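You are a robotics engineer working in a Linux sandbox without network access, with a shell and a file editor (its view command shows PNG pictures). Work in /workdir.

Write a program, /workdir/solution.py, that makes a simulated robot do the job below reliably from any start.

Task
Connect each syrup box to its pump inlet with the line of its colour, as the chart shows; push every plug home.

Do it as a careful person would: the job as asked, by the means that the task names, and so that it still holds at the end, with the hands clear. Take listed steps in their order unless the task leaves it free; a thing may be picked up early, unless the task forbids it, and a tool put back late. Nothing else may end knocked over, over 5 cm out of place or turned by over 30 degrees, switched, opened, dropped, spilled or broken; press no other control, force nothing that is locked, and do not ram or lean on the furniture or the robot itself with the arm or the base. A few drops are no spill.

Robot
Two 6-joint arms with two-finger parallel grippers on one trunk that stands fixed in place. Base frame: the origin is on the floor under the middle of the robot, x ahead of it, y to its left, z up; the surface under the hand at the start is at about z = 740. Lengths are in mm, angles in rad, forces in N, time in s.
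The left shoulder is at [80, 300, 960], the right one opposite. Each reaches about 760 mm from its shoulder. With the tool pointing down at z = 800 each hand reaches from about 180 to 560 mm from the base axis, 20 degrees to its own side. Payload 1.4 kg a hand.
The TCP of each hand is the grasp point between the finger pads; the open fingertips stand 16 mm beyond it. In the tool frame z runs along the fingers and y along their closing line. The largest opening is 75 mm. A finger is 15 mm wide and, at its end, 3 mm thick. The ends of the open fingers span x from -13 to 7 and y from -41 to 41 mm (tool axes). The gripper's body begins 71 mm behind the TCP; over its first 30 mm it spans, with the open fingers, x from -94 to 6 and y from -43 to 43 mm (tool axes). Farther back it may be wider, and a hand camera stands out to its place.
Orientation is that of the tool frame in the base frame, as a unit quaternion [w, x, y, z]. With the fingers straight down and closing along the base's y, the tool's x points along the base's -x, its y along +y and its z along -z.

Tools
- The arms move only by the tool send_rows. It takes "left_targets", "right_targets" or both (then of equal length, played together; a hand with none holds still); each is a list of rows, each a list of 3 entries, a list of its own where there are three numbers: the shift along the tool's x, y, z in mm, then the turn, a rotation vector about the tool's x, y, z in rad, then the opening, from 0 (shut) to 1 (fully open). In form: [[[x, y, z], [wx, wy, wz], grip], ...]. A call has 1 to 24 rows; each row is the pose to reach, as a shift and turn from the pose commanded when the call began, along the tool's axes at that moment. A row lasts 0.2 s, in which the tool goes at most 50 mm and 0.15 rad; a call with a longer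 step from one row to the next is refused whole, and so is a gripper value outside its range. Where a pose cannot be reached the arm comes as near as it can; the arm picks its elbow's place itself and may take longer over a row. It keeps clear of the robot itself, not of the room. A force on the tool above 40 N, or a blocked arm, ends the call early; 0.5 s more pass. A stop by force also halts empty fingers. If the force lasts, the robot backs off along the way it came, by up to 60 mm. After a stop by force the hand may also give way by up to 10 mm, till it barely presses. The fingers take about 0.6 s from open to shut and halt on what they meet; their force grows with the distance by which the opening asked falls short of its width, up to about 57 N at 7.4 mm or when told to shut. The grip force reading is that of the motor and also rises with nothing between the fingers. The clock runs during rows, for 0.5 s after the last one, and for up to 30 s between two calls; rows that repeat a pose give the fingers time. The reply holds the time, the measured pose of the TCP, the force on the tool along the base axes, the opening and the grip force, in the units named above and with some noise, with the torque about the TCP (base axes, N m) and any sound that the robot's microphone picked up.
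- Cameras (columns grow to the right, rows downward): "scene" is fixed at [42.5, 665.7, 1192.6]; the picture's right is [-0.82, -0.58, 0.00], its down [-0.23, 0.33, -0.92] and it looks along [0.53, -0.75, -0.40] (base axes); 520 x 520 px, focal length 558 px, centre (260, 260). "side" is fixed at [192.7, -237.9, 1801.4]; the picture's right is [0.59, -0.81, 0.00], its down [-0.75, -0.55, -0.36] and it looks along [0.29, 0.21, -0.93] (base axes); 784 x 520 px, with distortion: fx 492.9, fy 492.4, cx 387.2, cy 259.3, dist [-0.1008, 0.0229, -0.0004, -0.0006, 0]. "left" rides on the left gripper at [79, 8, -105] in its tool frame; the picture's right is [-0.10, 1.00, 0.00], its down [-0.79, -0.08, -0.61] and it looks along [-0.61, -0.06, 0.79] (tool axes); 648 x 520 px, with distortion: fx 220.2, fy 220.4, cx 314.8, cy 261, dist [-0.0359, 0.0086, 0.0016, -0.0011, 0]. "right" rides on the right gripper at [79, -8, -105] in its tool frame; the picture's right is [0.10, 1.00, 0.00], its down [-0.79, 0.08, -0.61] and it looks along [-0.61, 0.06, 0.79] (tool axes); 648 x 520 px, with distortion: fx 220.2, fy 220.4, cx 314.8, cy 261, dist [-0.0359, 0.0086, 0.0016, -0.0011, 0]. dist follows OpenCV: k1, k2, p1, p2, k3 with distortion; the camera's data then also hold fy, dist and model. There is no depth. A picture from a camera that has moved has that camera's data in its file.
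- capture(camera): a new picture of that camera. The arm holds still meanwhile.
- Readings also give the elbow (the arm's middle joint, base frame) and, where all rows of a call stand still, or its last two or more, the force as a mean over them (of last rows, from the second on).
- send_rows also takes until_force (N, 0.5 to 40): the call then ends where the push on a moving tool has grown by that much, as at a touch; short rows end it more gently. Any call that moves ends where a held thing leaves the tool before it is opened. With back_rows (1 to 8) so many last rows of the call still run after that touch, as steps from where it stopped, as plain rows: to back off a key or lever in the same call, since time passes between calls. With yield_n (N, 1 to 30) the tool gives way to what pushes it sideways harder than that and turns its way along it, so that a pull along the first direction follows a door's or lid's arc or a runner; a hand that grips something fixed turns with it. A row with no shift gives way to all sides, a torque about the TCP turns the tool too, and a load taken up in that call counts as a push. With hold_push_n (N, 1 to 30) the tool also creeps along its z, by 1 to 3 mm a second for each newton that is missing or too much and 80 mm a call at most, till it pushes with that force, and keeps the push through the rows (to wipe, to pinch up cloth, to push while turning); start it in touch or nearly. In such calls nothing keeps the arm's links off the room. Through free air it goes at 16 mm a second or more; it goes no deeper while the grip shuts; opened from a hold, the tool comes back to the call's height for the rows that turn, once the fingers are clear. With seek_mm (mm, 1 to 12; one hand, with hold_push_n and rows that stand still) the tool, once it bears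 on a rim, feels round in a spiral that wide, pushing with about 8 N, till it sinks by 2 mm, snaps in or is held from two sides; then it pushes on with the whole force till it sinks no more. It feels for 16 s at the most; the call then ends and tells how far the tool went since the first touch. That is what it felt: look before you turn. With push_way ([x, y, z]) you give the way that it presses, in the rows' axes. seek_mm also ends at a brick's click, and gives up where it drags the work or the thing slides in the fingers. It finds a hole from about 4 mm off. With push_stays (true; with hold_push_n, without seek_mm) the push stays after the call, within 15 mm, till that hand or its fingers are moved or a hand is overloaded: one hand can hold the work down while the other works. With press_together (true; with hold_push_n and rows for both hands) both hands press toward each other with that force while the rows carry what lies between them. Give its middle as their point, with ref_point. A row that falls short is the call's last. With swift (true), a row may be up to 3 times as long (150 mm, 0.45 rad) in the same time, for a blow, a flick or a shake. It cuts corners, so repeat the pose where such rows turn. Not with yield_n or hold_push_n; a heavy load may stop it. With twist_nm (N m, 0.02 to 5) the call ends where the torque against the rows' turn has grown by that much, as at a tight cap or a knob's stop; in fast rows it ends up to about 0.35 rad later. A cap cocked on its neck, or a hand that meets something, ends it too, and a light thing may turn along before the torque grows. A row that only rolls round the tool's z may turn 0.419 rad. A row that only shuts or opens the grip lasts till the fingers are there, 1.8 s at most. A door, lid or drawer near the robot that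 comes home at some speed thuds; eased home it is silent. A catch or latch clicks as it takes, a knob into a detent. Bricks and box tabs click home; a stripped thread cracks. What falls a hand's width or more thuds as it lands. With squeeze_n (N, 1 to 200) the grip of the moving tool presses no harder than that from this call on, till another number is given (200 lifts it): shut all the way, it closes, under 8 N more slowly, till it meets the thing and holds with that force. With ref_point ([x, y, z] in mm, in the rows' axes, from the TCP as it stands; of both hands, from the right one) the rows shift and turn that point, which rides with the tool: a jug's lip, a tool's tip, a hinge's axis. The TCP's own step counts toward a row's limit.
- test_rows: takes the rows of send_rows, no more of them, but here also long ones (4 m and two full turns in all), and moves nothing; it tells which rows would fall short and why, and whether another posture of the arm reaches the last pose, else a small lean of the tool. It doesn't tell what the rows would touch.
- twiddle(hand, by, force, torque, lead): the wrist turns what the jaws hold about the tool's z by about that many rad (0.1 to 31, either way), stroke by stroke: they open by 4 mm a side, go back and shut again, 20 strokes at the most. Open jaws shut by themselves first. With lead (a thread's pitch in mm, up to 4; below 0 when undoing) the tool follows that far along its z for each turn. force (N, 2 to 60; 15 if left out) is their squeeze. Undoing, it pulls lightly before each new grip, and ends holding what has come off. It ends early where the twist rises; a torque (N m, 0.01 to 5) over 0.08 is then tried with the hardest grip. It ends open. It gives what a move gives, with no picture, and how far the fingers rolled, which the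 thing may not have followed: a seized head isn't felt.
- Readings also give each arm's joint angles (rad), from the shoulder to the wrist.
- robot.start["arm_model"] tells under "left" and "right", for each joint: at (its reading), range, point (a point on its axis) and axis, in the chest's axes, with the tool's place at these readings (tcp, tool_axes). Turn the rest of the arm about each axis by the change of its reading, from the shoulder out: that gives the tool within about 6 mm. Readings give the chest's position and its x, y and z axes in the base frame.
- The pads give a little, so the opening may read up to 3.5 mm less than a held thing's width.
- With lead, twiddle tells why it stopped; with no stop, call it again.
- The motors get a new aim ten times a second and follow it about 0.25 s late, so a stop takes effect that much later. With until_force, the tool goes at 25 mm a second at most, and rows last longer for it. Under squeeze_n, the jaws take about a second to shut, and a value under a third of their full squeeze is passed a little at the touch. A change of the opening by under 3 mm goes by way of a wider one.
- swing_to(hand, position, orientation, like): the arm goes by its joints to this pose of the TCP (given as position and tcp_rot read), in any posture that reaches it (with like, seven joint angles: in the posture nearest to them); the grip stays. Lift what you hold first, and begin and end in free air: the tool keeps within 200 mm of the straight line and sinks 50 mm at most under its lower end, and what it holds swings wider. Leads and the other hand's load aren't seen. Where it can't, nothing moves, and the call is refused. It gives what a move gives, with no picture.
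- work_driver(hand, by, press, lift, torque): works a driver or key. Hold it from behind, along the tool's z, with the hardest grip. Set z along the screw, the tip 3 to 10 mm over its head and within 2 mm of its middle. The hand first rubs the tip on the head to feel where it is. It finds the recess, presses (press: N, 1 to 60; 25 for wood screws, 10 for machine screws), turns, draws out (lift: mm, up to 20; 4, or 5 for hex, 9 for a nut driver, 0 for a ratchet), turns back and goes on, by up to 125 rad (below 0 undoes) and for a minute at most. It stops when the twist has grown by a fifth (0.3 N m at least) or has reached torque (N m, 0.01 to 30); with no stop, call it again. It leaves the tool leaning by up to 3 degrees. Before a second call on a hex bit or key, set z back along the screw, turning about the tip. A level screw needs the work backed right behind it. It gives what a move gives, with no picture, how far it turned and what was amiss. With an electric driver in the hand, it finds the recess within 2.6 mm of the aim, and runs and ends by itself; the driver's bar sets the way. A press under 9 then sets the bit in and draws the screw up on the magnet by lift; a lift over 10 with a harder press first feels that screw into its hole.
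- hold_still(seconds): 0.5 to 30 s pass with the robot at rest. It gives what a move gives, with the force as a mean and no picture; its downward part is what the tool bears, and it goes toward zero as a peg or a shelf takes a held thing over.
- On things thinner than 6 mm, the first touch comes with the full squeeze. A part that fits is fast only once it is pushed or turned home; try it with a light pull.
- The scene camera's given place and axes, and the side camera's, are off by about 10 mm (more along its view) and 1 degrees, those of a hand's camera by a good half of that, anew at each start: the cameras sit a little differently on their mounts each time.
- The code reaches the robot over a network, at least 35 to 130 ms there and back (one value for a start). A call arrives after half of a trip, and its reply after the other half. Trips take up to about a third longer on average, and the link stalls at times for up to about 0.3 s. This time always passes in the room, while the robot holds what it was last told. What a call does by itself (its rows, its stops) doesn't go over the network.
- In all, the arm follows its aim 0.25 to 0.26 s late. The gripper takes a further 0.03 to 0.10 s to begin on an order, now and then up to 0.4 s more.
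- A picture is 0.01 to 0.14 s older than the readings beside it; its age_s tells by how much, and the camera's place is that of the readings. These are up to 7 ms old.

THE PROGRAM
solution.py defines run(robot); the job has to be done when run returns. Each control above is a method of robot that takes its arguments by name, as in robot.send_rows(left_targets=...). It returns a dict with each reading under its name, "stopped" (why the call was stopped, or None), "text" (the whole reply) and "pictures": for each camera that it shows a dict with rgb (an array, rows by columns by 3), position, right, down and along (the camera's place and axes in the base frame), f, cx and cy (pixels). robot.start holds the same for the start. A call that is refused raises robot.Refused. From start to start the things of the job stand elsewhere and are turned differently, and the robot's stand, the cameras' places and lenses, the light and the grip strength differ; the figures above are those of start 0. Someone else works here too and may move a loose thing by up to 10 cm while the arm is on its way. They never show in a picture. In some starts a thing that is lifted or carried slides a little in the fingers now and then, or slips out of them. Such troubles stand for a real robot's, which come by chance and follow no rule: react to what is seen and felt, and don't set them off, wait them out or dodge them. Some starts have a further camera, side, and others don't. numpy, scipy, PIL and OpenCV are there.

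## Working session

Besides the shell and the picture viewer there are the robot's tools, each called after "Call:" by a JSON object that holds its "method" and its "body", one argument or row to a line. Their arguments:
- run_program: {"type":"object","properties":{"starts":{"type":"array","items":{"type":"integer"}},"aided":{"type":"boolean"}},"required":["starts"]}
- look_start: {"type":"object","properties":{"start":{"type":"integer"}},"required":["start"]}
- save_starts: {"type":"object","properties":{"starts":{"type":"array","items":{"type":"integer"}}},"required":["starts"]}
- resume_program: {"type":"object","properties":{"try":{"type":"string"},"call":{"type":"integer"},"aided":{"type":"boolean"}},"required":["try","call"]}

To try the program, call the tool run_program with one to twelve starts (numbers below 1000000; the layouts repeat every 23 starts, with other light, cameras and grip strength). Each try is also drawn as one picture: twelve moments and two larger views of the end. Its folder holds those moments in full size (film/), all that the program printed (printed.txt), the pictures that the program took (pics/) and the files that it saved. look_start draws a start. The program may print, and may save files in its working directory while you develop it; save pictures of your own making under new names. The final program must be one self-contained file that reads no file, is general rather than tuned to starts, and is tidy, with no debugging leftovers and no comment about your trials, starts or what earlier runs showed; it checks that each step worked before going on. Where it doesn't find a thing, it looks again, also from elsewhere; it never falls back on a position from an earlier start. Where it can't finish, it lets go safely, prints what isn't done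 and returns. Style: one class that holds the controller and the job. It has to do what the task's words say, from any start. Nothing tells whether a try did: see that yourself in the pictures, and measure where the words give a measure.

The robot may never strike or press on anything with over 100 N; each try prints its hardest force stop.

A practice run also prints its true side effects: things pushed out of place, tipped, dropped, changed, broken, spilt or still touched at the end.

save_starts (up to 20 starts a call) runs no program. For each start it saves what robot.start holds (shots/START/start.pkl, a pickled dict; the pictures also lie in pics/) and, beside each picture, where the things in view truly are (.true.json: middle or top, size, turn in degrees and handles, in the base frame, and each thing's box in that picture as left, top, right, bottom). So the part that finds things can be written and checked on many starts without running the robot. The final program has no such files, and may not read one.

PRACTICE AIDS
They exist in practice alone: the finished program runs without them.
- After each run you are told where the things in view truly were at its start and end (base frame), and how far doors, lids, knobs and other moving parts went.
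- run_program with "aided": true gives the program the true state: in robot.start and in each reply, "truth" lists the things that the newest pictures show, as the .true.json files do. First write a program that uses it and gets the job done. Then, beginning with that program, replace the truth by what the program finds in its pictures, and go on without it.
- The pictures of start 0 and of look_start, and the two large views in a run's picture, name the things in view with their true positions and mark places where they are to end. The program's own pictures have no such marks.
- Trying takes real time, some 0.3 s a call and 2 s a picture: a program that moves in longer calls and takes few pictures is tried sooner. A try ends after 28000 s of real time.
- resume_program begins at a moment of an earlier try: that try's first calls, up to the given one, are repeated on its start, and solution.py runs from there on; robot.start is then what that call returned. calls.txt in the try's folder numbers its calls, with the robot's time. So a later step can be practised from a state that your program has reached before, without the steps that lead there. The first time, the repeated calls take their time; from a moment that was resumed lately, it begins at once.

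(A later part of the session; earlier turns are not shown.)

```bash
cd /workdir && ls && wc -l parts/*.py && cat parts/0head.py parts/1motion.py
```

```text
__pycache__
base.py
cam.py
dev.py
e1.py
e10.py
e11.py
e12.py
e2.py
e3.py
e4.py
e5.py
e6.py
e7.py
e8.py
e9.py
ed.py
kin.py
lg.sh
mk.sh
mont.py
parts
pics
replay.py
runs
shots
sm.py
solution.py
start0
t_a.py
t_b.py
t_block.py
t_c.py
t_chart.py
t_col.py
t_cov.py
t_d.py
t_dim.py
t_disp.py
t_f.py
t_find.py
t_fing.py
t_held.py
t_hold.py
t_hold2.py
t_hold3.py
t_hold4.py
t_hold5.py
t_hold6.py
t_hold7.py
t_ik.py
t_kin.py
t_mock.py
t_mod.py
t_moved.py
t_ord.py
t_out.py
t_peck.py
t_plan.py
t_plug.py
t_port.py
t_rect.py
t_reg.py
t_sd.py
t_spot.py
t_stiff.py
t_v.py
tmp
top.py
v_.py
vis.py
   98 parts/0head.py
  247 parts/1motion.py
  395 parts/2vision.py
  121 parts/3plugs.py
   47 parts/4chart.py
  223 parts/5plan.py
  335 parts/6handle.py
  193 parts/7job.py
 1659 total
"""Connects each syrup box to its pump inlet with the line of its colour.

Lengths are in mm, angles in rad. A pose is a pair (position, rotation matrix).
"Read" poses are those that the motors report; all others are corrected by a
calibration that the hand cameras keep up against the fronts of boxes and pump.
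"""
import itertools
from types import SimpleNamespace as Record

import cv2
import numpy as np
from scipy.optimize import linear_sum_assignment
from scipy.spatial.transform import Rotation

DEG = np.pi / 180
X, Y, Z = np.eye(3)
SPOKES = np.array([(0, np.cos(a), np.sin(a)) for a in np.arange(24) * 15 * DEG])
SIDES = {"left": 1, "right": -1}
JOINTS = [0, 1, 3, 4, 5, 6]
JOINT_STIFFNESS = np.array([80e3, 80e3, 80e3, 10e3, 10e3, 10e3])  # N mm / rad
JOINT_SLACK = np.array([2.5, 1.5, 2, 4, 4, 4]) / 1000  # their play from picture to picture
# How far a joint's aim leads it when it runs down and up; refined while working.
FRICTION_LEAD = np.array([[-6, -22, -18, -17, -16, -15], [6, 18, 12, 16, 16, 15]]) / 1000
MOST_STRAIN = np.array([40, 40, 40, 80, 80, 80]) / 1000  # extra lead against a line's pull

# Hue, its tolerance and the least saturation of each line and label.
COLOURS = {"red": (2, 12, 0.5), "yellow": (49, 8, 0.52), "blue": (223, 18, 0.4),
           "orange": (23.5, 7, 0.5), "green": (120, 34, 0.32)}
# The digits 1 to 5 as pen strokes: x and y of each point in turn.
DIGITS = [(2, 5, 9, 0, 9, 24, 1, 24, 16, 24),
          (1, 6, 4, 1, 8, 0, 13, 1, 15, 6, 12, 11, 4, 18, 1, 24, 16, 24),
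          (1, 5, 4, 1, 10, 0, 14, 3, 14, 8, 7, 12, 14, 14, 15, 19, 12, 23, 5, 24, 1, 19),
          (12, 24, 12, 0, 0, 17, 17, 17),
          (15, 0, 3, 0, 2, 11, 8, 9, 14, 11, 15, 17, 13, 23, 5, 24, 1, 19)]
TABLE_COLOUR = np.array([200, 185, 160])
FRONTS = [*COLOURS, "pump"]

TABLE = 740.0
SIGHT = 750.0  # how far a hand camera sees well
TRUNK_LIMIT = 192.0  # the least x of a hand camera
SOCKET_HEIGHT = 45.0
INLET_PITCH = 46.0
SIZES = {name: np.array([150, 250, 120] if name == "pump" else [150, 110, 135]) for name in FRONTS}
GRID_STEP = 2
GRID = np.moveaxis(np.mgrid[170:690:GRID_STEP, -720:720:GRID_STEP, TABLE:TABLE + 1][..., 0], 0, 2)

# A plug, measured along its axis from the middle of its coloured barrel.
BARREL_RADIUS = 9.0
BARREL_END = 15.0
NOZZLE_END = 31.0
FERRULE_END = -27.0
LINE_LENGTH = 550.0
SEEN = 0.36  # the share of its outline at which a plug in a socket counts as seen

# The hand leans back by TILT to keep its body off the boxes; TIP is then its lowest point.
TILT = 40 * DEG
TIP = np.array([5.7, 0.0, 16.0])
WRIST = np.array([-44.0, 0.0, -166.0])
GRASP_BEHIND = 10.0
HELD_WIDTH = (13.5, 17.9)
HOVER, OVER_HOSES, ON_TABLE = 75.0, 5.5, -3.0  # heights aimed at with TIP
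CARRY_PACE = 28.0
LEAST_LAG, MOST_LAG = 20.0, 45.0  # a hand is held back; at a first try and at the last
TIME_LIMIT = 1800.0

# Where the tip is aimed, aside and above a socket, and where it feels round from there.
# It is run OVERRUN past the socket's face, and so slides down that by a few mm.
AIM = np.array([0.0, 1.6])
PECKS = np.array([(0, 0), (0, -2.2), (0, 2.5), (2, 0), (-2, 0),
                  (0, 0), (1.8, -3), (-1.8, -3), (2, 3), (-2, 3)])
OVERRUN = 5.0
LIGHT_PUSHES, HARD_PUSHES = (3.0, 6.5, 10.0), (18.0, 22.0, 26.0)  # N

# Places to look from: x, y, z, heading and tilt. The outlooks' x counts from the row of fronts.
APART = (320, 320, 1010, 0, 0)
SURVEY = [(330, 160, 960, -10, 42), (340, 300, 930, -50, 30), (340, 240, 940, 30, 35)]
FARTHER_OUT = [(330, 450, 980, 0, 40), (330, 120, 1020, -25, 30), (330, 330, 1020, 15, 30)]
OUTLOOKS = [(-160, 320, 925, 0, 13), (-135, 170, 960, -10, 8), (-145, 430, 940, -10, 12)]


class SyrupLines:
    def __init__(self, robot):
        self.robot = robot
        self.reading = dict(robot.start)
        self.arms = {name: self.make_arm(name, 13 * i) for i, name in enumerate(SIDES)}
        # The calibration holds, for each arm, joint offsets, shoulder sag and camera
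        # mount, and then x, y and turn of each front.
        arm = [0.01, 0.02, 0.02, 0.04, 0.04, 0.06, 0.02, 7, 7, 7, 0.01, 0.01, 0.01]
        self.state = np.zeros(26 + 3 * len(FRONTS))
        self.spread = np.diag(np.square(2 * arm + [50, 50, 0.2] * len(FRONTS)))
        self.slots = {name: slice(26 + 3 * i, 29 + 3 * i) for i, name in enumerate(FRONTS)}
        self.found = set()
        self.chart = np.zeros((5, 5))
        self.ports = []
        self.ground = {}
        self.failed = []
        self.snapped = False

    # ---------------------------------------------------------------- geometry

    @staticmethod
    def turn(vector):
        return cv2.Rodrigues(np.asarray(vector, float))[0]

    @staticmethod
    def turn_of(matrix):
        return Rotation.from_matrix(matrix).as_rotvec()

    @staticmethod
    def unit(vectors):
        return vectors / (np.linalg.norm(vectors, axis=-1, keepdims=True) + 1e-12)

    @staticmethod
    def level(heading):
        return np.stack([np.cos(heading), np.sin(heading), 0.0 * heading], -1)

    @staticmethod
    def distance(points, place):
        """How far points are from a place, seen from above."""
        return np.linalg.norm((points - place)[..., :2], axis=-1)

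    @staticmethod
    def heading_of(axis):
        return np.arctan2(axis[1], axis[0])

    def attitude(self, heading, tilt, lean=0.0):
        """Tool axes: fingers down, camera looking along heading, leaning back and aside."""
        return (self.turn(heading * Z) @ self.turn(lean * X) @ self.turn(-tilt * Y)
                @ np.diag([-1.0, 1.0, -1.0]))

    def make_arm(self, name, first):
        start = self.robot.start
        model = start["arm_model"][name]
        chest, axes = np.array(start["chest position"]), np.array(start["chest axes"])
        tool = Rotation.from_matrix((np.array(model["tool_axes"]) @ axes).T).as_matrix()
        picture = start["pictures"][name]
        upright = np.c_[picture["right"], picture["down"], picture["along"]] * [-1, -1, 1]
        arm = Record(
            name=name, side=SIDES[name], slot=slice(first, first + 13),
            zero=np.array(model["at"])[JOINTS], limits=np.array(model["range"])[JOINTS].T,
            points=chest + np.array(model["point"])[JOINTS] @ axes,
            axes=self.unit(np.array(model["axis"])[JOINTS] @ axes),
            tool=(chest + np.array(model["tcp"]) @ axes, tool),
            lead=FRICTION_LEAD.copy(), slack=np.zeros(6), strain=np.zeros(6),
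            held=None, leash=MOST_LAG, gains=None, opening=min(start[name + "_opening"], 75.0))
        arm.camera = ((picture["position"] - arm.tool[0]) @ tool,
                      Rotation.from_matrix(tool.T @ upright).as_matrix())
        arm.joints = self.inverse(arm, self.read_pose(arm), arm.zero)[0]
        arm.aim = arm.joints.copy()
        return arm

    def forward(self, arm, joints):
        """The tool's position and axes, and a point on and the direction of each joint axis."""
        turn, shift, points, axes = np.eye(3), np.zeros(3), [], []
        for point, axis, angle in zip(arm.points, arm.axes, joints - arm.zero):
            points.append(turn @ point + shift)
            axes.append(turn @ axis)
            turn = turn @ self.turn(axis * angle)
            shift = points[-1] - turn @ point
        return turn @ arm.tool[0] + shift, turn @ arm.tool[1], np.array(points), np.array(axes)

    def inverse(self, arm, pose, joints=(0, 0.9, 1.6, 0.3, 1.57, 0)):
        """Joint angles for a pose, without regard to their ends, and whether they reach it."""
        joints = np.array(joints, float)
        for _ in range(30):
            position, turn, points, axes = self.forward(arm, joints)
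            error = np.r_[(pose[0] - position) / 200, self.turn_of(pose[1] @ turn.T)]
            if error @ error < 1e-9:
                return joints, True
            rates = np.c_[np.cross(axes, position - points) / 200, axes]
            step = np.linalg.solve(rates @ rates.T + 1e-3 * np.eye(6), rates @ error)
            joints += step * min(1.0, 0.5 / np.abs(step).max())
        return joints, False

    def read_pose(self, arm):
        w, x, y, z = self.reading[arm.name + "_tcp_rot"]
        return (np.array(self.reading[arm.name + "_position"], float),
                Rotation.from_quat([x, y, z, w]).as_matrix())

    def reach_of(self, arm, joints):
        """How far out the wrist is, from about -1 to 1: the shoulder sags with it."""
        points = self.forward(arm, joints)[2]
        return np.linalg.norm((points[3] - points[1])[:2]) / 200 - 1.5

    def offsets(self, arm, joints):
        """True joint angles less read ones."""
        own = self.state[arm.slot]
        return own[:6] + arm.slack + np.eye(6)[1] * own[6] * self.reach_of(arm, joints)

    def pose(self, arm):
        return self.forward(arm, arm.joints + self.offsets(arm, arm.joints))[:2]

    def joints_for(self, arm, pose, margin=0.0):
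        """The joint readings at which the tool has this pose, or None if there are none."""
        joints, reached = self.inverse(arm, pose)
        joints -= self.offsets(arm, joints)
        low, high = arm.limits
        stretched = joints[2] < 0.35 + 2 * margin
        if not reached or stretched or min(*(joints - low), *(high - joints)) < 0.035 + margin:
            return None
        position, turn = self.forward(arm, joints)[:2]
        return joints if (position + turn @ arm.camera[0])[0] > TRUNK_LIMIT else None

    # ------------------------------------------------------------------ motion

    def note(self, reply):
        self.reading.update(reply)
        self.snapped |= "snap" in str(reply.get("heard"))
        for arm in self.arms.values():
            joints = np.array(self.reading[arm.name + "_joint angles"])[JOINTS]
            arm.joints = self.inverse(arm, self.read_pose(arm), joints)[0]

    def send(self, arm, aims, **options):
        """Plays joint aims as rows, one each; False if the robot stopped on the way."""
        aims = np.clip(aims, arm.limits[0] + 0.004, arm.limits[1] - 0.004)
        for first in range(0, len(aims), 24):
            origin, axes = self.forward(arm, arm.aim)[:2]
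            rows = []
            for aim in aims[first:first + 24]:
                position, turn = self.forward(arm, aim)[:2]
                rows.append([((position - origin) @ axes).tolist(),
                             self.turn_of(axes.T @ turn).tolist(), arm.opening / 75])
            try:
                self.note(self.robot.send_rows(**{arm.name + "_targets": rows}, **options))
                failed = self.reading["stopped"] or "out of reach" in self.reading["text"]
            except self.robot.Refused:
                failed = True
            arm.aim = aim
            if failed:
                for either in self.arms.values():
                    self.rest(either)
                return False
        return True

    def rest(self, arm):
        """Commands the pose where the arm is, so that the commanded pose is known."""
        arm.aim = arm.joints.copy()
        try:
            self.note(self.robot.swing_to(
                hand=arm.name, position=self.reading[arm.name + "_position"],
                orientation=self.reading[arm.name + "_tcp_rot"],
                like=self.reading[arm.name + "_joint angles"]))
        except self.robot.Refused:
            pass

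    def steps(self, arm, start, goal, pace):
        """Joint aims from start to goal that move the tool by at most pace each."""
        probes = [self.forward(arm, joints) for joints in np.linspace(start, goal, 7)]
        count = max(max(np.linalg.norm(b[0] - a[0]) / pace,
                        np.linalg.norm(self.turn_of(a[1].T @ b[1])) / min(0.13, pace / 120))
                    for a, b in zip(probes, probes[1:]))
        return list(np.linspace(start, goal, int(6 * count) + 2)[1:])

    def led(self, arm, joints, change):
        """The aim at which joints that run in the sense of change come to rest there."""
        return joints + np.where(change > 0, arm.lead[1], arm.lead[0])

    def learn_friction(self, arm, goal, change):
        for j in np.flatnonzero(np.abs(change) > 0.012):
            arm.lead[int(change[j] > 0), j] += np.clip(goal[j] - arm.joints[j], -0.015, 0.015) / 2
        arm.lead = np.clip(arm.lead, FRICTION_LEAD - 0.03, FRICTION_LEAD + 0.03)

    def drive(self, arm, way, pace=35.0, learn=True):
        """Goes through joint readings, leading each joint by what its friction holds back."""
        aims = [arm.aim]
        for previous, goal in zip([arm.joints, *way], way):
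            change = goal - previous
            aim = np.where(np.abs(change) > 0.001, self.led(arm, goal, change), aims[-1])
            aims += self.steps(arm, aims[-1], aim, pace)
        easing = [aims[-1] + share * (aims[-2] - aims[-1]) for share in (0.4, 0.12, 0, 0)]
        if not self.send(arm, aims[1:-1] + easing):
            return False
        if learn and not arm.held:
            self.learn_friction(arm, goal, change)
        return True

    def lag(self, arm, joints):
        """How far the tool is from where these joint readings would have it."""
        return np.linalg.norm(self.read_pose(arm)[0] - self.forward(arm, joints)[0])

    def move(self, arm, *poses, pace=35.0, learn=True):
        """Goes through poses; False if one is out of reach or the arm was stopped."""
        way = [self.joints_for(arm, pose) for pose in poses]
        return all(joints is not None for joints in way) and self.drive(arm, way, pace, learn)

    def run_up(self, arm, pose, point, way):
        """A joint motion that brings a point of the tool straight in and turns every joint."""
        goal, changes = self.inverse(arm, pose)[0], []
        for yaw, pitch in itertools.product((-0.03, 0, 0.03), repeat=2):
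            turn = self.turn(yaw * Z) @ pose[1] @ self.turn(pitch * Y)
            start = pose[0] + (pose[1] - turn) @ point - 12 * way
            changes.append(goal - self.inverse(arm, (start, turn), goal)[0])
        return max(changes, key=lambda change: np.abs(change[:5]).min())

    def land(self, arm, pose, run_up, gain):
        """Backs off and runs up to a pose: joints that start from rest would stick or jump.

        The share gain of what they miss it by is added to their lead for the next time.
        """
        goal = self.joints_for(arm, pose)
        if goal is None:
            return False
        back = self.led(arm, goal + arm.strain - run_up, -run_up)
        aim = self.led(arm, goal + arm.strain, run_up)
        if not self.send(arm, [*self.steps(arm, arm.aim, back, 15), back,
                               *np.linspace(aim - run_up, aim, 5), aim]):
            return False
        missed = np.clip(goal - arm.joints, -MOST_STRAIN / 2, MOST_STRAIN / 2)
        arm.strain = np.clip(arm.strain + gain * missed, -MOST_STRAIN, MOST_STRAIN)
        return True

    def press(self, arm, pose, point, force):
        """Aims so far past a pose that the soft joints there bear a force at a tool's point.

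        A hard push is left to the robot's force control, and taken off again at once.
        """
        goal = self.joints_for(arm, pose, -0.08)
        if goal is None:
            return
        ahead = self.inverse(arm, (pose[0] + 2 * self.unit(force), pose[1]), goal)[0]
        change = ahead - self.offsets(arm, goal) - goal
        position, turn, pivots, hinges = self.forward(arm, ahead)
        give = np.cross(hinges, position + turn @ point - pivots) @ force / JOINT_STIFFNESS
        aim = np.where(np.abs(change) > 0.001, self.led(arm, goal, change), goal) + give
        aims = self.steps(arm, arm.aim, aim + arm.strain, 45)
        if np.linalg.norm(force) < HARD_PUSHES[0] - 1:
            self.send(arm, aims)
        else:
            way = self.unit(force) @ self.forward(arm, arm.aim)[1]
            self.send(arm, aims + aims[-1:] * 4, push_way=way.tolist(),
                      hold_push_n=float(np.linalg.norm(force)))
            log('   hard', self.robot.n, self.reading[arm.name + '_force'], self.reading.get(arm.name + '_mean force'), self.pose(arm)[0] - pose[0], self.turn_of(self.pose(arm)[1] @ pose[1].T) / DEG)
            self.rest(arm)

    def relax(self, arm):
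        self.send(arm, self.steps(arm, arm.aim, arm.joints + arm.lead.mean(axis=0) + arm.strain, 45))

    def grip(self, arm, opening):
        """Sets the fingers' opening and gives the one that they reach."""
        arm.opening = opening
        for _ in range(3):
            if self.send(arm, [arm.aim] * 2):
                break
        return self.reading[arm.name + "_opening"]
```

```bash
cd /workdir && cat parts/5plan.py
```

```text
    # ---------------------------------------------------------------- planning

    def hand_shape(self, arm, joints, opening):
        """Centres and radii of balls that stand for a hand, and for the plug in it."""
        position, turn, pivots, _ = self.forward(arm, joints + self.offsets(arm, joints))
        half = opening / 2
        edges = np.vstack([np.linspace((-13, half + 3, 16), (-55, half + 18, -36), 8),
                           np.linspace((-55, half + 18, -36), (-94, half + 28, -57), 6),
                           np.linspace((-55, half + 4, -36), (-94, half + 8, -57), 6),
                           np.linspace((-20, half + 15, -22), (-44, half + 30, -62), 5),
                           np.linspace((6, half + 3, 16), (8, half + 31, -62), 8),
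                           np.linspace((-94, 0, -71), (-94, 43, -71), 3),
                           list(itertools.product((-94, -44, 6), [43], (-71, -101)))])
        balls = [(*point, 0) for point in np.vstack([edges, edges * [1, -1, 1]])]
        balls += [(*WRIST, 36), (*WRIST + 36 * Z, 36), (*arm.camera[0], 26), (35, 0, -105, 12)]
        if arm.held:
            balls += [(*arm.held.centre + along * arm.held.axis, 0) for along in (-25, 12)]
        balls = np.array(balls)
        wrist = position + turn @ WRIST
        shaft = self.unit(pivots[4] - wrist)
        lid = 85 * shaft + 30 * SPOKES[::3, 1:] @ [turn[:, 2], np.cross(shaft, turn[:, 2])]
        return (np.vstack([position + balls[:, :3] @ turn.T, wrist + 55 * shaft, wrist + lid]),
                np.r_[balls[:, 3], 34, [9] * len(lid)])

    def clearance(self, arm, joints, opening):
        """How far a hand keeps from boxes, pump and seated plugs, and its body from the table."""
        centres, radii = self.hand_shape(arm, joints, opening)
        blocks = [(name, SIZES[name] * [0.5, 0, 0.5], SIZES[name] / 2) for name in self.found]
        blocks += [(port.front, (-27, INLET_PITCH * (2 - port.index), SOCKET_HEIGHT), (27, 9, 9))
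                   for port in self.ports if port.done]
        least = np.min((centres[:, 2] - radii - TABLE)[radii > 0])
        for name, middle, half in blocks:
            foot, axes = self.front(name)
            out = np.abs((centres - foot) @ axes - middle) - half
            gaps = np.linalg.norm(np.maximum(out, 0), axis=1) + np.minimum(out.max(axis=1), 0)
            least = min(least, np.min(gaps - radii))
        return least

    def fits(self, arm, pose, opening, room, margin=0.0):
        """Whether the hand reaches a pose and has room there."""
        joints = self.joints_for(arm, pose, margin) if arm.side * pose[0][1] > -200 else None
        return joints is not None and self.clearance(arm, joints, opening) > room

    def travel(self, arm, goal):
        """Goes to a pose by the lowest way that keeps clear; False if it did not get there."""
        start, last = self.pose(arm), self.joints_for(arm, goal)
        if last is None:
            return False
        opening = max(arm.opening, self.reading[arm.name + "_opening"])
        room = min(22, *(self.clearance(arm, joints, opening) for joints in (arm.joints, last))) - 2
        ways = [[self.joints_for(arm, (np.r_[place[:2] - back * X[:2], TABLE + height], turn))
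                 for place, turn in (start, goal) if place[2] < TABLE + height - 10 or back]
                for height, back in itertools.product((HOVER, 120, 190, 260), (0, 40, 80))]
        for way in sorted(ways, key=lambda way: sum(joints is None for joints in way)):
            way = [joints for joints in way if joints is not None] + [last]
            path = [joints for a, b in zip([arm.joints, *way], way)
                    for joints in self.steps(arm, a, b, 20)]
            if all(self.clearance(arm, joints, opening) > room for joints in path):
                if arm.held:
                    return self.carry(arm, path)
                return self.drive(arm, way) and self.lag(arm, last) < MOST_LAG
        log(' NO WAY', self.robot.n, start[0], goal[0], room)
        return False

    def carry(self, arm, path):
        """Takes a plug along a path in short legs, and gives up where a caught line holds it."""
        for leg in np.array_split(path, (len(path) + 3) // 4):
            if not self.drive(arm, list(leg), CARRY_PACE) or self.lag(arm, leg[-1]) > arm.leash:
                log('  held back', self.robot.n, round(self.lag(arm, leg[-1])))
                return False
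            if self.lag(arm, leg[-1]) > 12: log('  lag', round(self.lag(arm, leg[-1])))
        return True

    def squared(self, plug, grasp):
        """Centre and axis of a lying plug once fingers that close askew have turned it."""
        axis = self.level(self.heading_of(plug.axis) + grasp.skew)
        return plug.centre + 7 * (axis - plug.axis), axis

    def grasp_pose(self, plug, grasp, height):
        """The pose with the fingertips round a lying plug and so high over the table."""
        centre, axis = self.squared(plug, grasp)
        heading = self.heading_of(grasp.sense * axis)
        turn = self.attitude(heading, grasp.tilt, grasp.lean)
        up = -self.attitude(heading, 0, grasp.lean)[:, 2]
        tips = centre - GRASP_BEHIND * grasp.tilt / TILT * self.level(heading)
        return tips + up * (TABLE + height - tips[2]) / up[2] - turn @ TIP, turn

    def ideal_hold(self, colour):
        turn = self.attitude(0, TILT)
        return Record(colour=colour, axis=X @ turn,
                      centre=TIP + np.array([GRASP_BEHIND, 0, BARREL_RADIUS]) @ turn)

    def held_pose(self, held, centre, axis):
        """The pose that brings a held plug to a place, with the fingers closing level."""
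        aside = self.unit(np.cross(Z, axis)) * np.sign(held.axis @ [-1, 0, 1])
        turn = (np.c_[axis, aside, np.cross(axis, aside)]
                @ np.array([held.axis, Y, np.cross(held.axis, Y)]))
        return centre - turn @ held.centre, turn

    def port_pose(self, held, port, gap, offset=(0, 0)):
        """The pose with a held plug's tip so far before a port, and aside and above by offset."""
        mouth, way = self.socket(port.front, port.index)
        shift = self.front(port.front)[1] @ [-gap - NOZZLE_END, *offset]
        return self.held_pose(held, mouth + shift, way)

    def serves(self, arm, port, held=None):
        """Whether an arm can push a plug home, held as it is or else as it should be."""
        if not held and port.front != "pump" and arm.side * self.seat(port)[0][1] < -100:
            return False
        room, margin = (-2, 0.0) if held else (-30, 0.04)
        held = held or self.ideal_hold(port.colour)
        return all(self.fits(arm, self.port_pose(held, port, gap), 17, room, margin)
                   for gap in (BARREL_END - NOZZLE_END, 20))

    def has_room(self, plug, grasp, spare=2.0):
        """Whether the hand can come down for a grasp, with so much to spare."""
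        room = spare + (2 if grasp.opening > 30 else -1)
        return all(self.fits(grasp.arm, self.grasp_pose(plug, grasp, height), grasp.opening,
                             room, spare / 100) for height in (0, 35, HOVER))

    def choose_grasp(self, plug, port, arms):
        """The best way to pick up a plug; it is direct if it serves to push the plug home."""
        options = []
        for arm in arms:
            serves = self.serves(arm, port)
            for sense, tilt, lean, (skew, opening) in itertools.product(
                    (1, -1), (40, 25, 10, -5), (0, 10, -10, 20, -20),
                    ((0, 33), (0, 26), (13, 35), (-13, 35), (26, 39), (-26, 39))):
                direct = serves and sense == 1 and tilt * DEG == TILT
                cost = (abs(lean) + abs(skew)) / 30 + (opening < 30) / 2
                if not direct:
                    cost += 3 + abs(tilt - 25) / 50 + (sense < 0) + (not serves) / 2
                options.append(Record(
                    arm=arm, sense=sense, tilt=tilt * DEG, lean=lean * DEG, skew=skew * DEG,
                    opening=opening, direct=direct, cost=cost + 2.5 * self.setbacks(plug, sense)))
        beyond = set()
        for grasp in sorted(options, key=lambda option: option.cost):
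            kind = grasp.arm.name, grasp.sense, grasp.tilt, grasp.skew
            if not (grasp.lean or kind in beyond
                    or self.fits(grasp.arm, self.grasp_pose(plug, grasp, 0), 0, -np.inf, -0.2)):
                beyond.add(kind)
            if kind not in beyond and self.has_room(plug, grasp):
                return grasp
        return None

    def choose_pinch(self, colour, end):
        """A free stretch of hose near a line's end and a grasp for it, or None."""
        own = cv2.GaussianBlur(self.ground[colour], (0, 0), 1.5)
        dx, dy = np.gradient(own)
        across = np.arctan2(*(cv2.GaussianBlur(product, (0, 0), 4)
                              for product in (2 * dx * dy, dx * dx - dy * dy))) / 2
        costs = self.distance(GRID, end) + 400 * self.crowding(colour)
        for centre, _ in self.failed:
            costs += 60 * (self.distance(GRID, centre) < 25)
        for port in self.ports:
            if port.done or port.filled:
                costs += 120 * (self.distance(GRID, self.seat(port)[0] - 50 * X) < 55)
        cells = np.argwhere((own > 0.55) & (self.distance(GRID, end) > 45)
                            & (np.abs(GRID[..., 0] - self.row() + 140) < 125))
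        for cell, lean, arm, sense, tilt in itertools.product(
                sorted(map(tuple, cells), key=lambda cell: costs[cell])[:600:10],
                (0, 0.3, -0.3), self.arms.values(), (1, -1), (0.0, 0.4)):
            hose = Record(centre=GRID[cell], axis=self.level(across[cell] + np.pi / 2))
            grasp = Record(arm=arm, sense=sense, tilt=tilt, lean=lean, skew=0.0, opening=26)
            if self.has_room(hose, grasp, 4):
                return hose, grasp
        return None

    def setbacks(self, plug, sense=None):
        """How often picking has failed at this plug's place, from one end or in any way."""
        return sum(np.linalg.norm(centre - plug.centre) < 20 and sense in (None, tried)
                   for centre, tried in self.failed)

    def crowding(self, colour):
        """How much of the other lines lies round each cell of the grid."""
        return cv2.GaussianBlur(sum(self.ground[other] for other in COLOURS if other != colour),
                                (0, 0), 10 / GRID_STEP)

    def on_grid(self, values, points):
        return self.sample(values, (np.atleast_2d(points) - GRID[0, 0])[:, 1::-1] / GRID_STEP)

    def choose_spot(self, arm, port):
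        """A free place to lay the held plug, where it can be taken so as to be pushed home."""
        lay = arm.held.lay
        here = lay.centre if port.front == "pump" else self.pose(arm)[0]
        backs, ys, twists = np.mgrid[50:191:20, -540:541:20, -45:46:15].reshape(3, -1)
        centres = np.c_[self.row() - backs, ys, np.full(len(ys), TABLE + BARREL_RADIUS)]
        # Once a plug is let go, its springy hose turns it most of the way back into line.
        trails = (centres - lay.centre + 150 * lay.axis)[:, :2]
        laid, sprung = (self.level(self.heading_of(trails.T) + share * twists * DEG)
                        for share in (1, 0.15))
        costs = (self.distance(centres, here) / 150 + self.distance(centres, self.seat(port)[0]) / 400
                 + np.maximum(150 - np.linalg.norm(trails, axis=1), 0) / 100
                 + (twists / 150) ** 2 - (laid - sprung)[:, 0] / 5)
        crowding = self.crowding(port.colour)
        for along in (-25, 0, 25):
            costs += 8 * self.on_grid(crowding, centres + along * sprung)
        for centre in port.spots:
            costs += 2 * (self.distance(centres, centre) < 45)
        for other in self.ports:
            if other.colour == port.colour and other.done:
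                spans = self.distance(centres - 100 * laid, self.seat(other)[0] - 100 * X)
                costs += np.maximum(spans - (LINE_LENGTH - 150), 0) / 10
        grasps = [Record(arm=taker, sense=1, tilt=TILT, lean=0.0, skew=skew)
                  for taker in self.arms.values() if self.serves(taker, port) for skew in (0.3, -0.3)]
        costs += 20 * np.all([grasp.arm.side * ys < -170 for grasp in grasps], axis=0)
        fallback = None
        for i in np.argsort(costs)[:2000]:
            spot, then = (Record(centre=centres[i], axis=axes[i]) for axes in (laid, sprung))
            over = self.held_pose(arm.held, spot.centre + 12 * Z, spot.axis)
            if not self.fits(arm, over, 30, 10, 0.03):
                continue
            if any(self.fits(grasp.arm, self.grasp_pose(then, grasp, 0), 35, 8, 0.06)
                   for grasp in grasps):
                return spot
            if not fallback and self.distance(spot.centre, lay.centre) > 80:
                fallback = spot
        return fallback

    def row(self):
        """The x of the row of fronts."""
        return np.median([self.front(name)[0][0] for name in self.found])
```

```bash
cd /workdir && cat parts/7job.py; cat mk.sh e9.py
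```

```text
    # --------------------------------------------------------------------- job

    def station(self, arm, x, y, z, heading, tilt):
        """Goes to a place over the table; y and heading (in degrees) count toward its side."""
        return self.travel(arm, (np.array([x, arm.side * y, z], float),
                                 self.attitude(arm.side * heading * DEG, tilt * DEG)))

    def make_way(self, arm, *places):
        """Takes the other hand aside if an arm is to go far over to its side."""
        for other in self.arms.values():
            reach = max(other.side * place[1] for place in places)
            if other is not arm and other.side * self.pose(other)[0][1] < reach + 280:
                self.station(other, 340, min(reach + 320, 500), 940, 0, 15)

    def look_from(self, arm, *place):
        if self.station(arm, *place) and arm.opening < 75:
            self.grip(arm, 75)
        view = self.look(arm, search=True)
        self.map_table(view)
        return view

    def survey(self):
        """Calibrates the cameras, finds boxes and pump, and reads the chart."""
        for arm in self.arms.values():
            self.rest(arm)
            self.station(arm, *APART)
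        for arm in self.arms.values():
            for place in SURVEY:
                if self.calibrate_mount(self.snap(arm)):
                    break
                self.station(arm, *place)
        for attempt, places in enumerate((SURVEY, FARTHER_OUT, SURVEY)):
            for arm in self.arms.values():
                for place in places:
                    self.look_from(arm, *place)
                if "pump" in self.found:
                    x, y, _ = self.front("pump")[0]
                    self.look_from(arm, x - 80, 230, 830, 0, 38)
                    if not self.inlets():
                        aside = max(arm.side * (y - 80), 40) + 50 * attempt
                        self.read_chart(self.look_from(arm, x - 50, aside, 1090, 0, 60))
                self.station(arm, *APART)
            if self.inlets() and len(self.found) == len(FRONTS):
                break
        for colour, inlet in (self.inlets() or {}).items():
            self.ports += [Record(colour=colour, front=front, index=index, done=False,
                                  filled=False, missed=0, tries=0, pushes=0, spots=[])
                           for front, index in ((colour, 2), ("pump", inlet))
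                           if colour in self.found]

    def check_port(self, views, port):
        """Notes whether a plug sticks in a port; one that is seen to be gone is to do again."""
        centre = self.seat(port)[0]
        fits = [self.plug_at(view, port).fit for view in views
                if port.front in view.seen and np.linalg.norm(centre - view.eye) < 520
                and self.in_sight(view, self.plug_corners(*self.seat(port)), view.hand).all()]
        if fits:
            port.filled = max(fits) > SEEN
            port.missed = port.missed + 1 if port.done and max(fits) < 0.12 else 0
            if port.missed: log('  missed', port.colour, port.front, fits)
            if port.missed > 1:
                port.done = False

    def scan(self, outlook):
        """Looks over the table with both hands; gives each loose plug with its port."""
        views = [self.look_from(arm, self.row() + outlook[0], *outlook[1:])
                 for arm in sorted(self.arms.values(), key=lambda arm: self.pose(arm)[0][2])]
        for port in self.ports:
            self.check_port(views, port)
        pairs = []
        for colour in COLOURS:
            self.ground[colour] = np.max(
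                [self.sample(view.loose[colour], self.project(view, GRID + 4 * Z))
                 * (view.arm.side * GRID[..., 1] > -80) for view in views], axis=0)
            ports = [port for port in self.ports
                     if port.colour == colour and not (port.done or port.filled)]
            if not ports:
                continue
            seen = [plug for view in views for plug in self.find_plugs(view, colour)]
            plugs = []
            for plug in sorted(seen, key=lambda plug: plug.distance / 2000 - plug.quality):
                if plug.quality > 0.7 and all(
                        np.linalg.norm(plug.centre - other.centre) > 25 for other in plugs):
                    plugs.append(plug)
            plugs = plugs[:len(ports)]
            order = min(itertools.permutations(ports), key=lambda order: sum(
                (plug.centre[1] - self.seat(port)[0][1]) ** 2 for plug, port in zip(plugs, order)))
            pairs += zip(plugs, order)
        return pairs

    def choose(self, pairs):
        """The plug to take next, with its port and its grasp or None.

        First come plugs that other lines might push off the table or against a front. Else the
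        work goes from the pump outward: a line's box end drags its pump end under the others,
        and a connected line hangs before the inner boxes.
        """
        options = []
        for plug, port in pairs:
            setbacks = self.setbacks(plug)
            if setbacks > 6:
                continue
            grasp = None if setbacks in (3, 5) else self.choose_grasp(plug, port, self.arms.values())
            out = self.row() - plug.centre[0]
            cost = (1.5 * port.tries + 2 * setbacks + 6 * max(1.2 - plug.quality, 0)
                    + 5 * self.on_grid(self.crowding(plug.colour), plug.centre - 8 * plug.axis)[0]
                    - 1.5 * (out < 80) - np.clip((out - 160) / 10, 0, 5))
            others = [(other, its) for other, its in pairs if other is not plug]
            if grasp and grasp.direct:
                cost += 4 * sum(np.all(np.abs(other.centre - self.seat(port)[0] + 30 * X)[:2] < 65)
                                for other, _ in others)
            if port.front == "pump":
                cost += min(grasp.cost, 1.0) if grasp else 3.0
            else:
                ends = sorted(self.front(name)[0][1] for name in (port.front, "pump"))
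                cost += 2 + (grasp.cost if grasp else 4.5)
                cost += 2.5 * any(ends[0] < self.front(its.front)[0][1] < ends[1] for _, its in others)
                cost += 8 * any(other.colour == plug.colour for other, _ in others)
            log('   ?', plug.colour, port.front, plug.centre.round(), round(self.heading_of(plug.axis) / DEG), round(plug.quality, 2), G(grasp), round(cost, 1))
            options.append((cost, plug, port, grasp))
        return min(options, key=lambda option: option[0])[1:] if options else None

    def handle(self, plug, port, grasp):
        """Takes a plug and pushes it home, or else brings it where it is easier to take."""
        if not grasp:
            self.failed.append((plug.centre, None))
            return self.tug(plug.colour, plug.centre)
        arm, sense = grasp.arm, grasp.sense
        log('HANDLE', self.robot.n, self.reading['clock'], plug.colour, port.front, G(grasp))
        self.make_way(arm, plug.centre, self.seat(port)[0])
        grasp = self.pick(plug, port, grasp)
        if not grasp:
            self.failed.append((plug.centre, sense))
            log(' PICK FAILED')
        else:
            arm.leash = min(LEAST_LAG + 6 * port.tries, MOST_LAG)
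            port.tries += 1 if grasp.direct else 0.3
            if grasp.direct:
                self.plug_in(arm, port)
                log(' DONE' if port.done else ' INSERT FAILED', self.robot.n)
        if arm.held:
            self.set_down(arm, port)

    def fish(self, port, pairs):
        """Tugs at a line whose plug for a port is not in sight, far from its other end."""
        port.tries += 1
        line = GRID[(cv2.GaussianBlur(self.ground[port.colour], (0, 0), 1.5) > 0.5)
                    & (GRID[..., 0] < self.row())]
        others = [self.seat(other)[0] for other in self.ports
                  if other.colour == port.colour and other is not port]
        others += [plug.centre for plug, other in pairs
                   if other.colour == port.colour and other is not port]
        if len(line):
            self.tug(port.colour, line[np.linalg.norm(line - others[-1], axis=1).argmax()])

    def work(self):
        """Looks and acts by turns; where there is nothing to take, it looks from elsewhere."""
        idle = 0
        while self.reading["clock"] < TIME_LIMIT and idle < 5 * len(OUTLOOKS):
            pairs = self.scan(OUTLOOKS[idle % len(OUTLOOKS)])
            left = [port for port in self.ports if not port.done and port.pushes < 3]
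            if not left and not any(port.missed for port in self.ports):
                return
            stuck = [port for port in left if port.filled and port.tries < 8]
            choice = None if stuck else self.choose(pairs)
            idle = 0 if stuck or choice else idle + 1
            if stuck:
                stuck[0].tries += 1
                self.push_home(stuck[0])
            elif choice:
                self.handle(*choice)
            elif left and idle % len(OUTLOOKS) == 1 and idle > 1:
                self.fish(min(left, key=lambda port: port.tries), pairs)

    def finish(self):
        """Takes the hands clear and tells what is not done."""
        for arm in self.arms.values():
            if self.pose(arm)[0][2] < TABLE + 150:
                self.station(arm, *APART)
        missing = [f"{name} front not found" for name in FRONTS if name not in self.found]
        if not self.inlets():
            missing.append("chart not read")
        missing += [f"{port.colour} line not home in " + ("the pump" if port.front == "pump" else "its box")
                    for port in self.ports if not port.done]
        print("Not done: " + "; ".join(missing) if missing else "Every plug snapped home.")

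    def run(self):
        try:
            self.survey()
            log((self.state[26:].reshape(6,3)*[1,1,57.3]).round().tolist(), self.inlets())
            self.work()
        finally:
            self.finish()
#!/bin/bash
cd /workdir; cat parts/*.py dev.py $1 > solution.py; python3 -m py_compile solution.py
def run(robot):
    global TIME_LIMIT
    TIME_LIMIT=1300
    r=Rec(robot); j=r.job=SyrupLines(r)
    try: j.run()
    except Exception: log(traceback.format_exc())
    log('END',j.reading['clock'],[(p.colour,p.front) for p in j.ports if not p.done])
```

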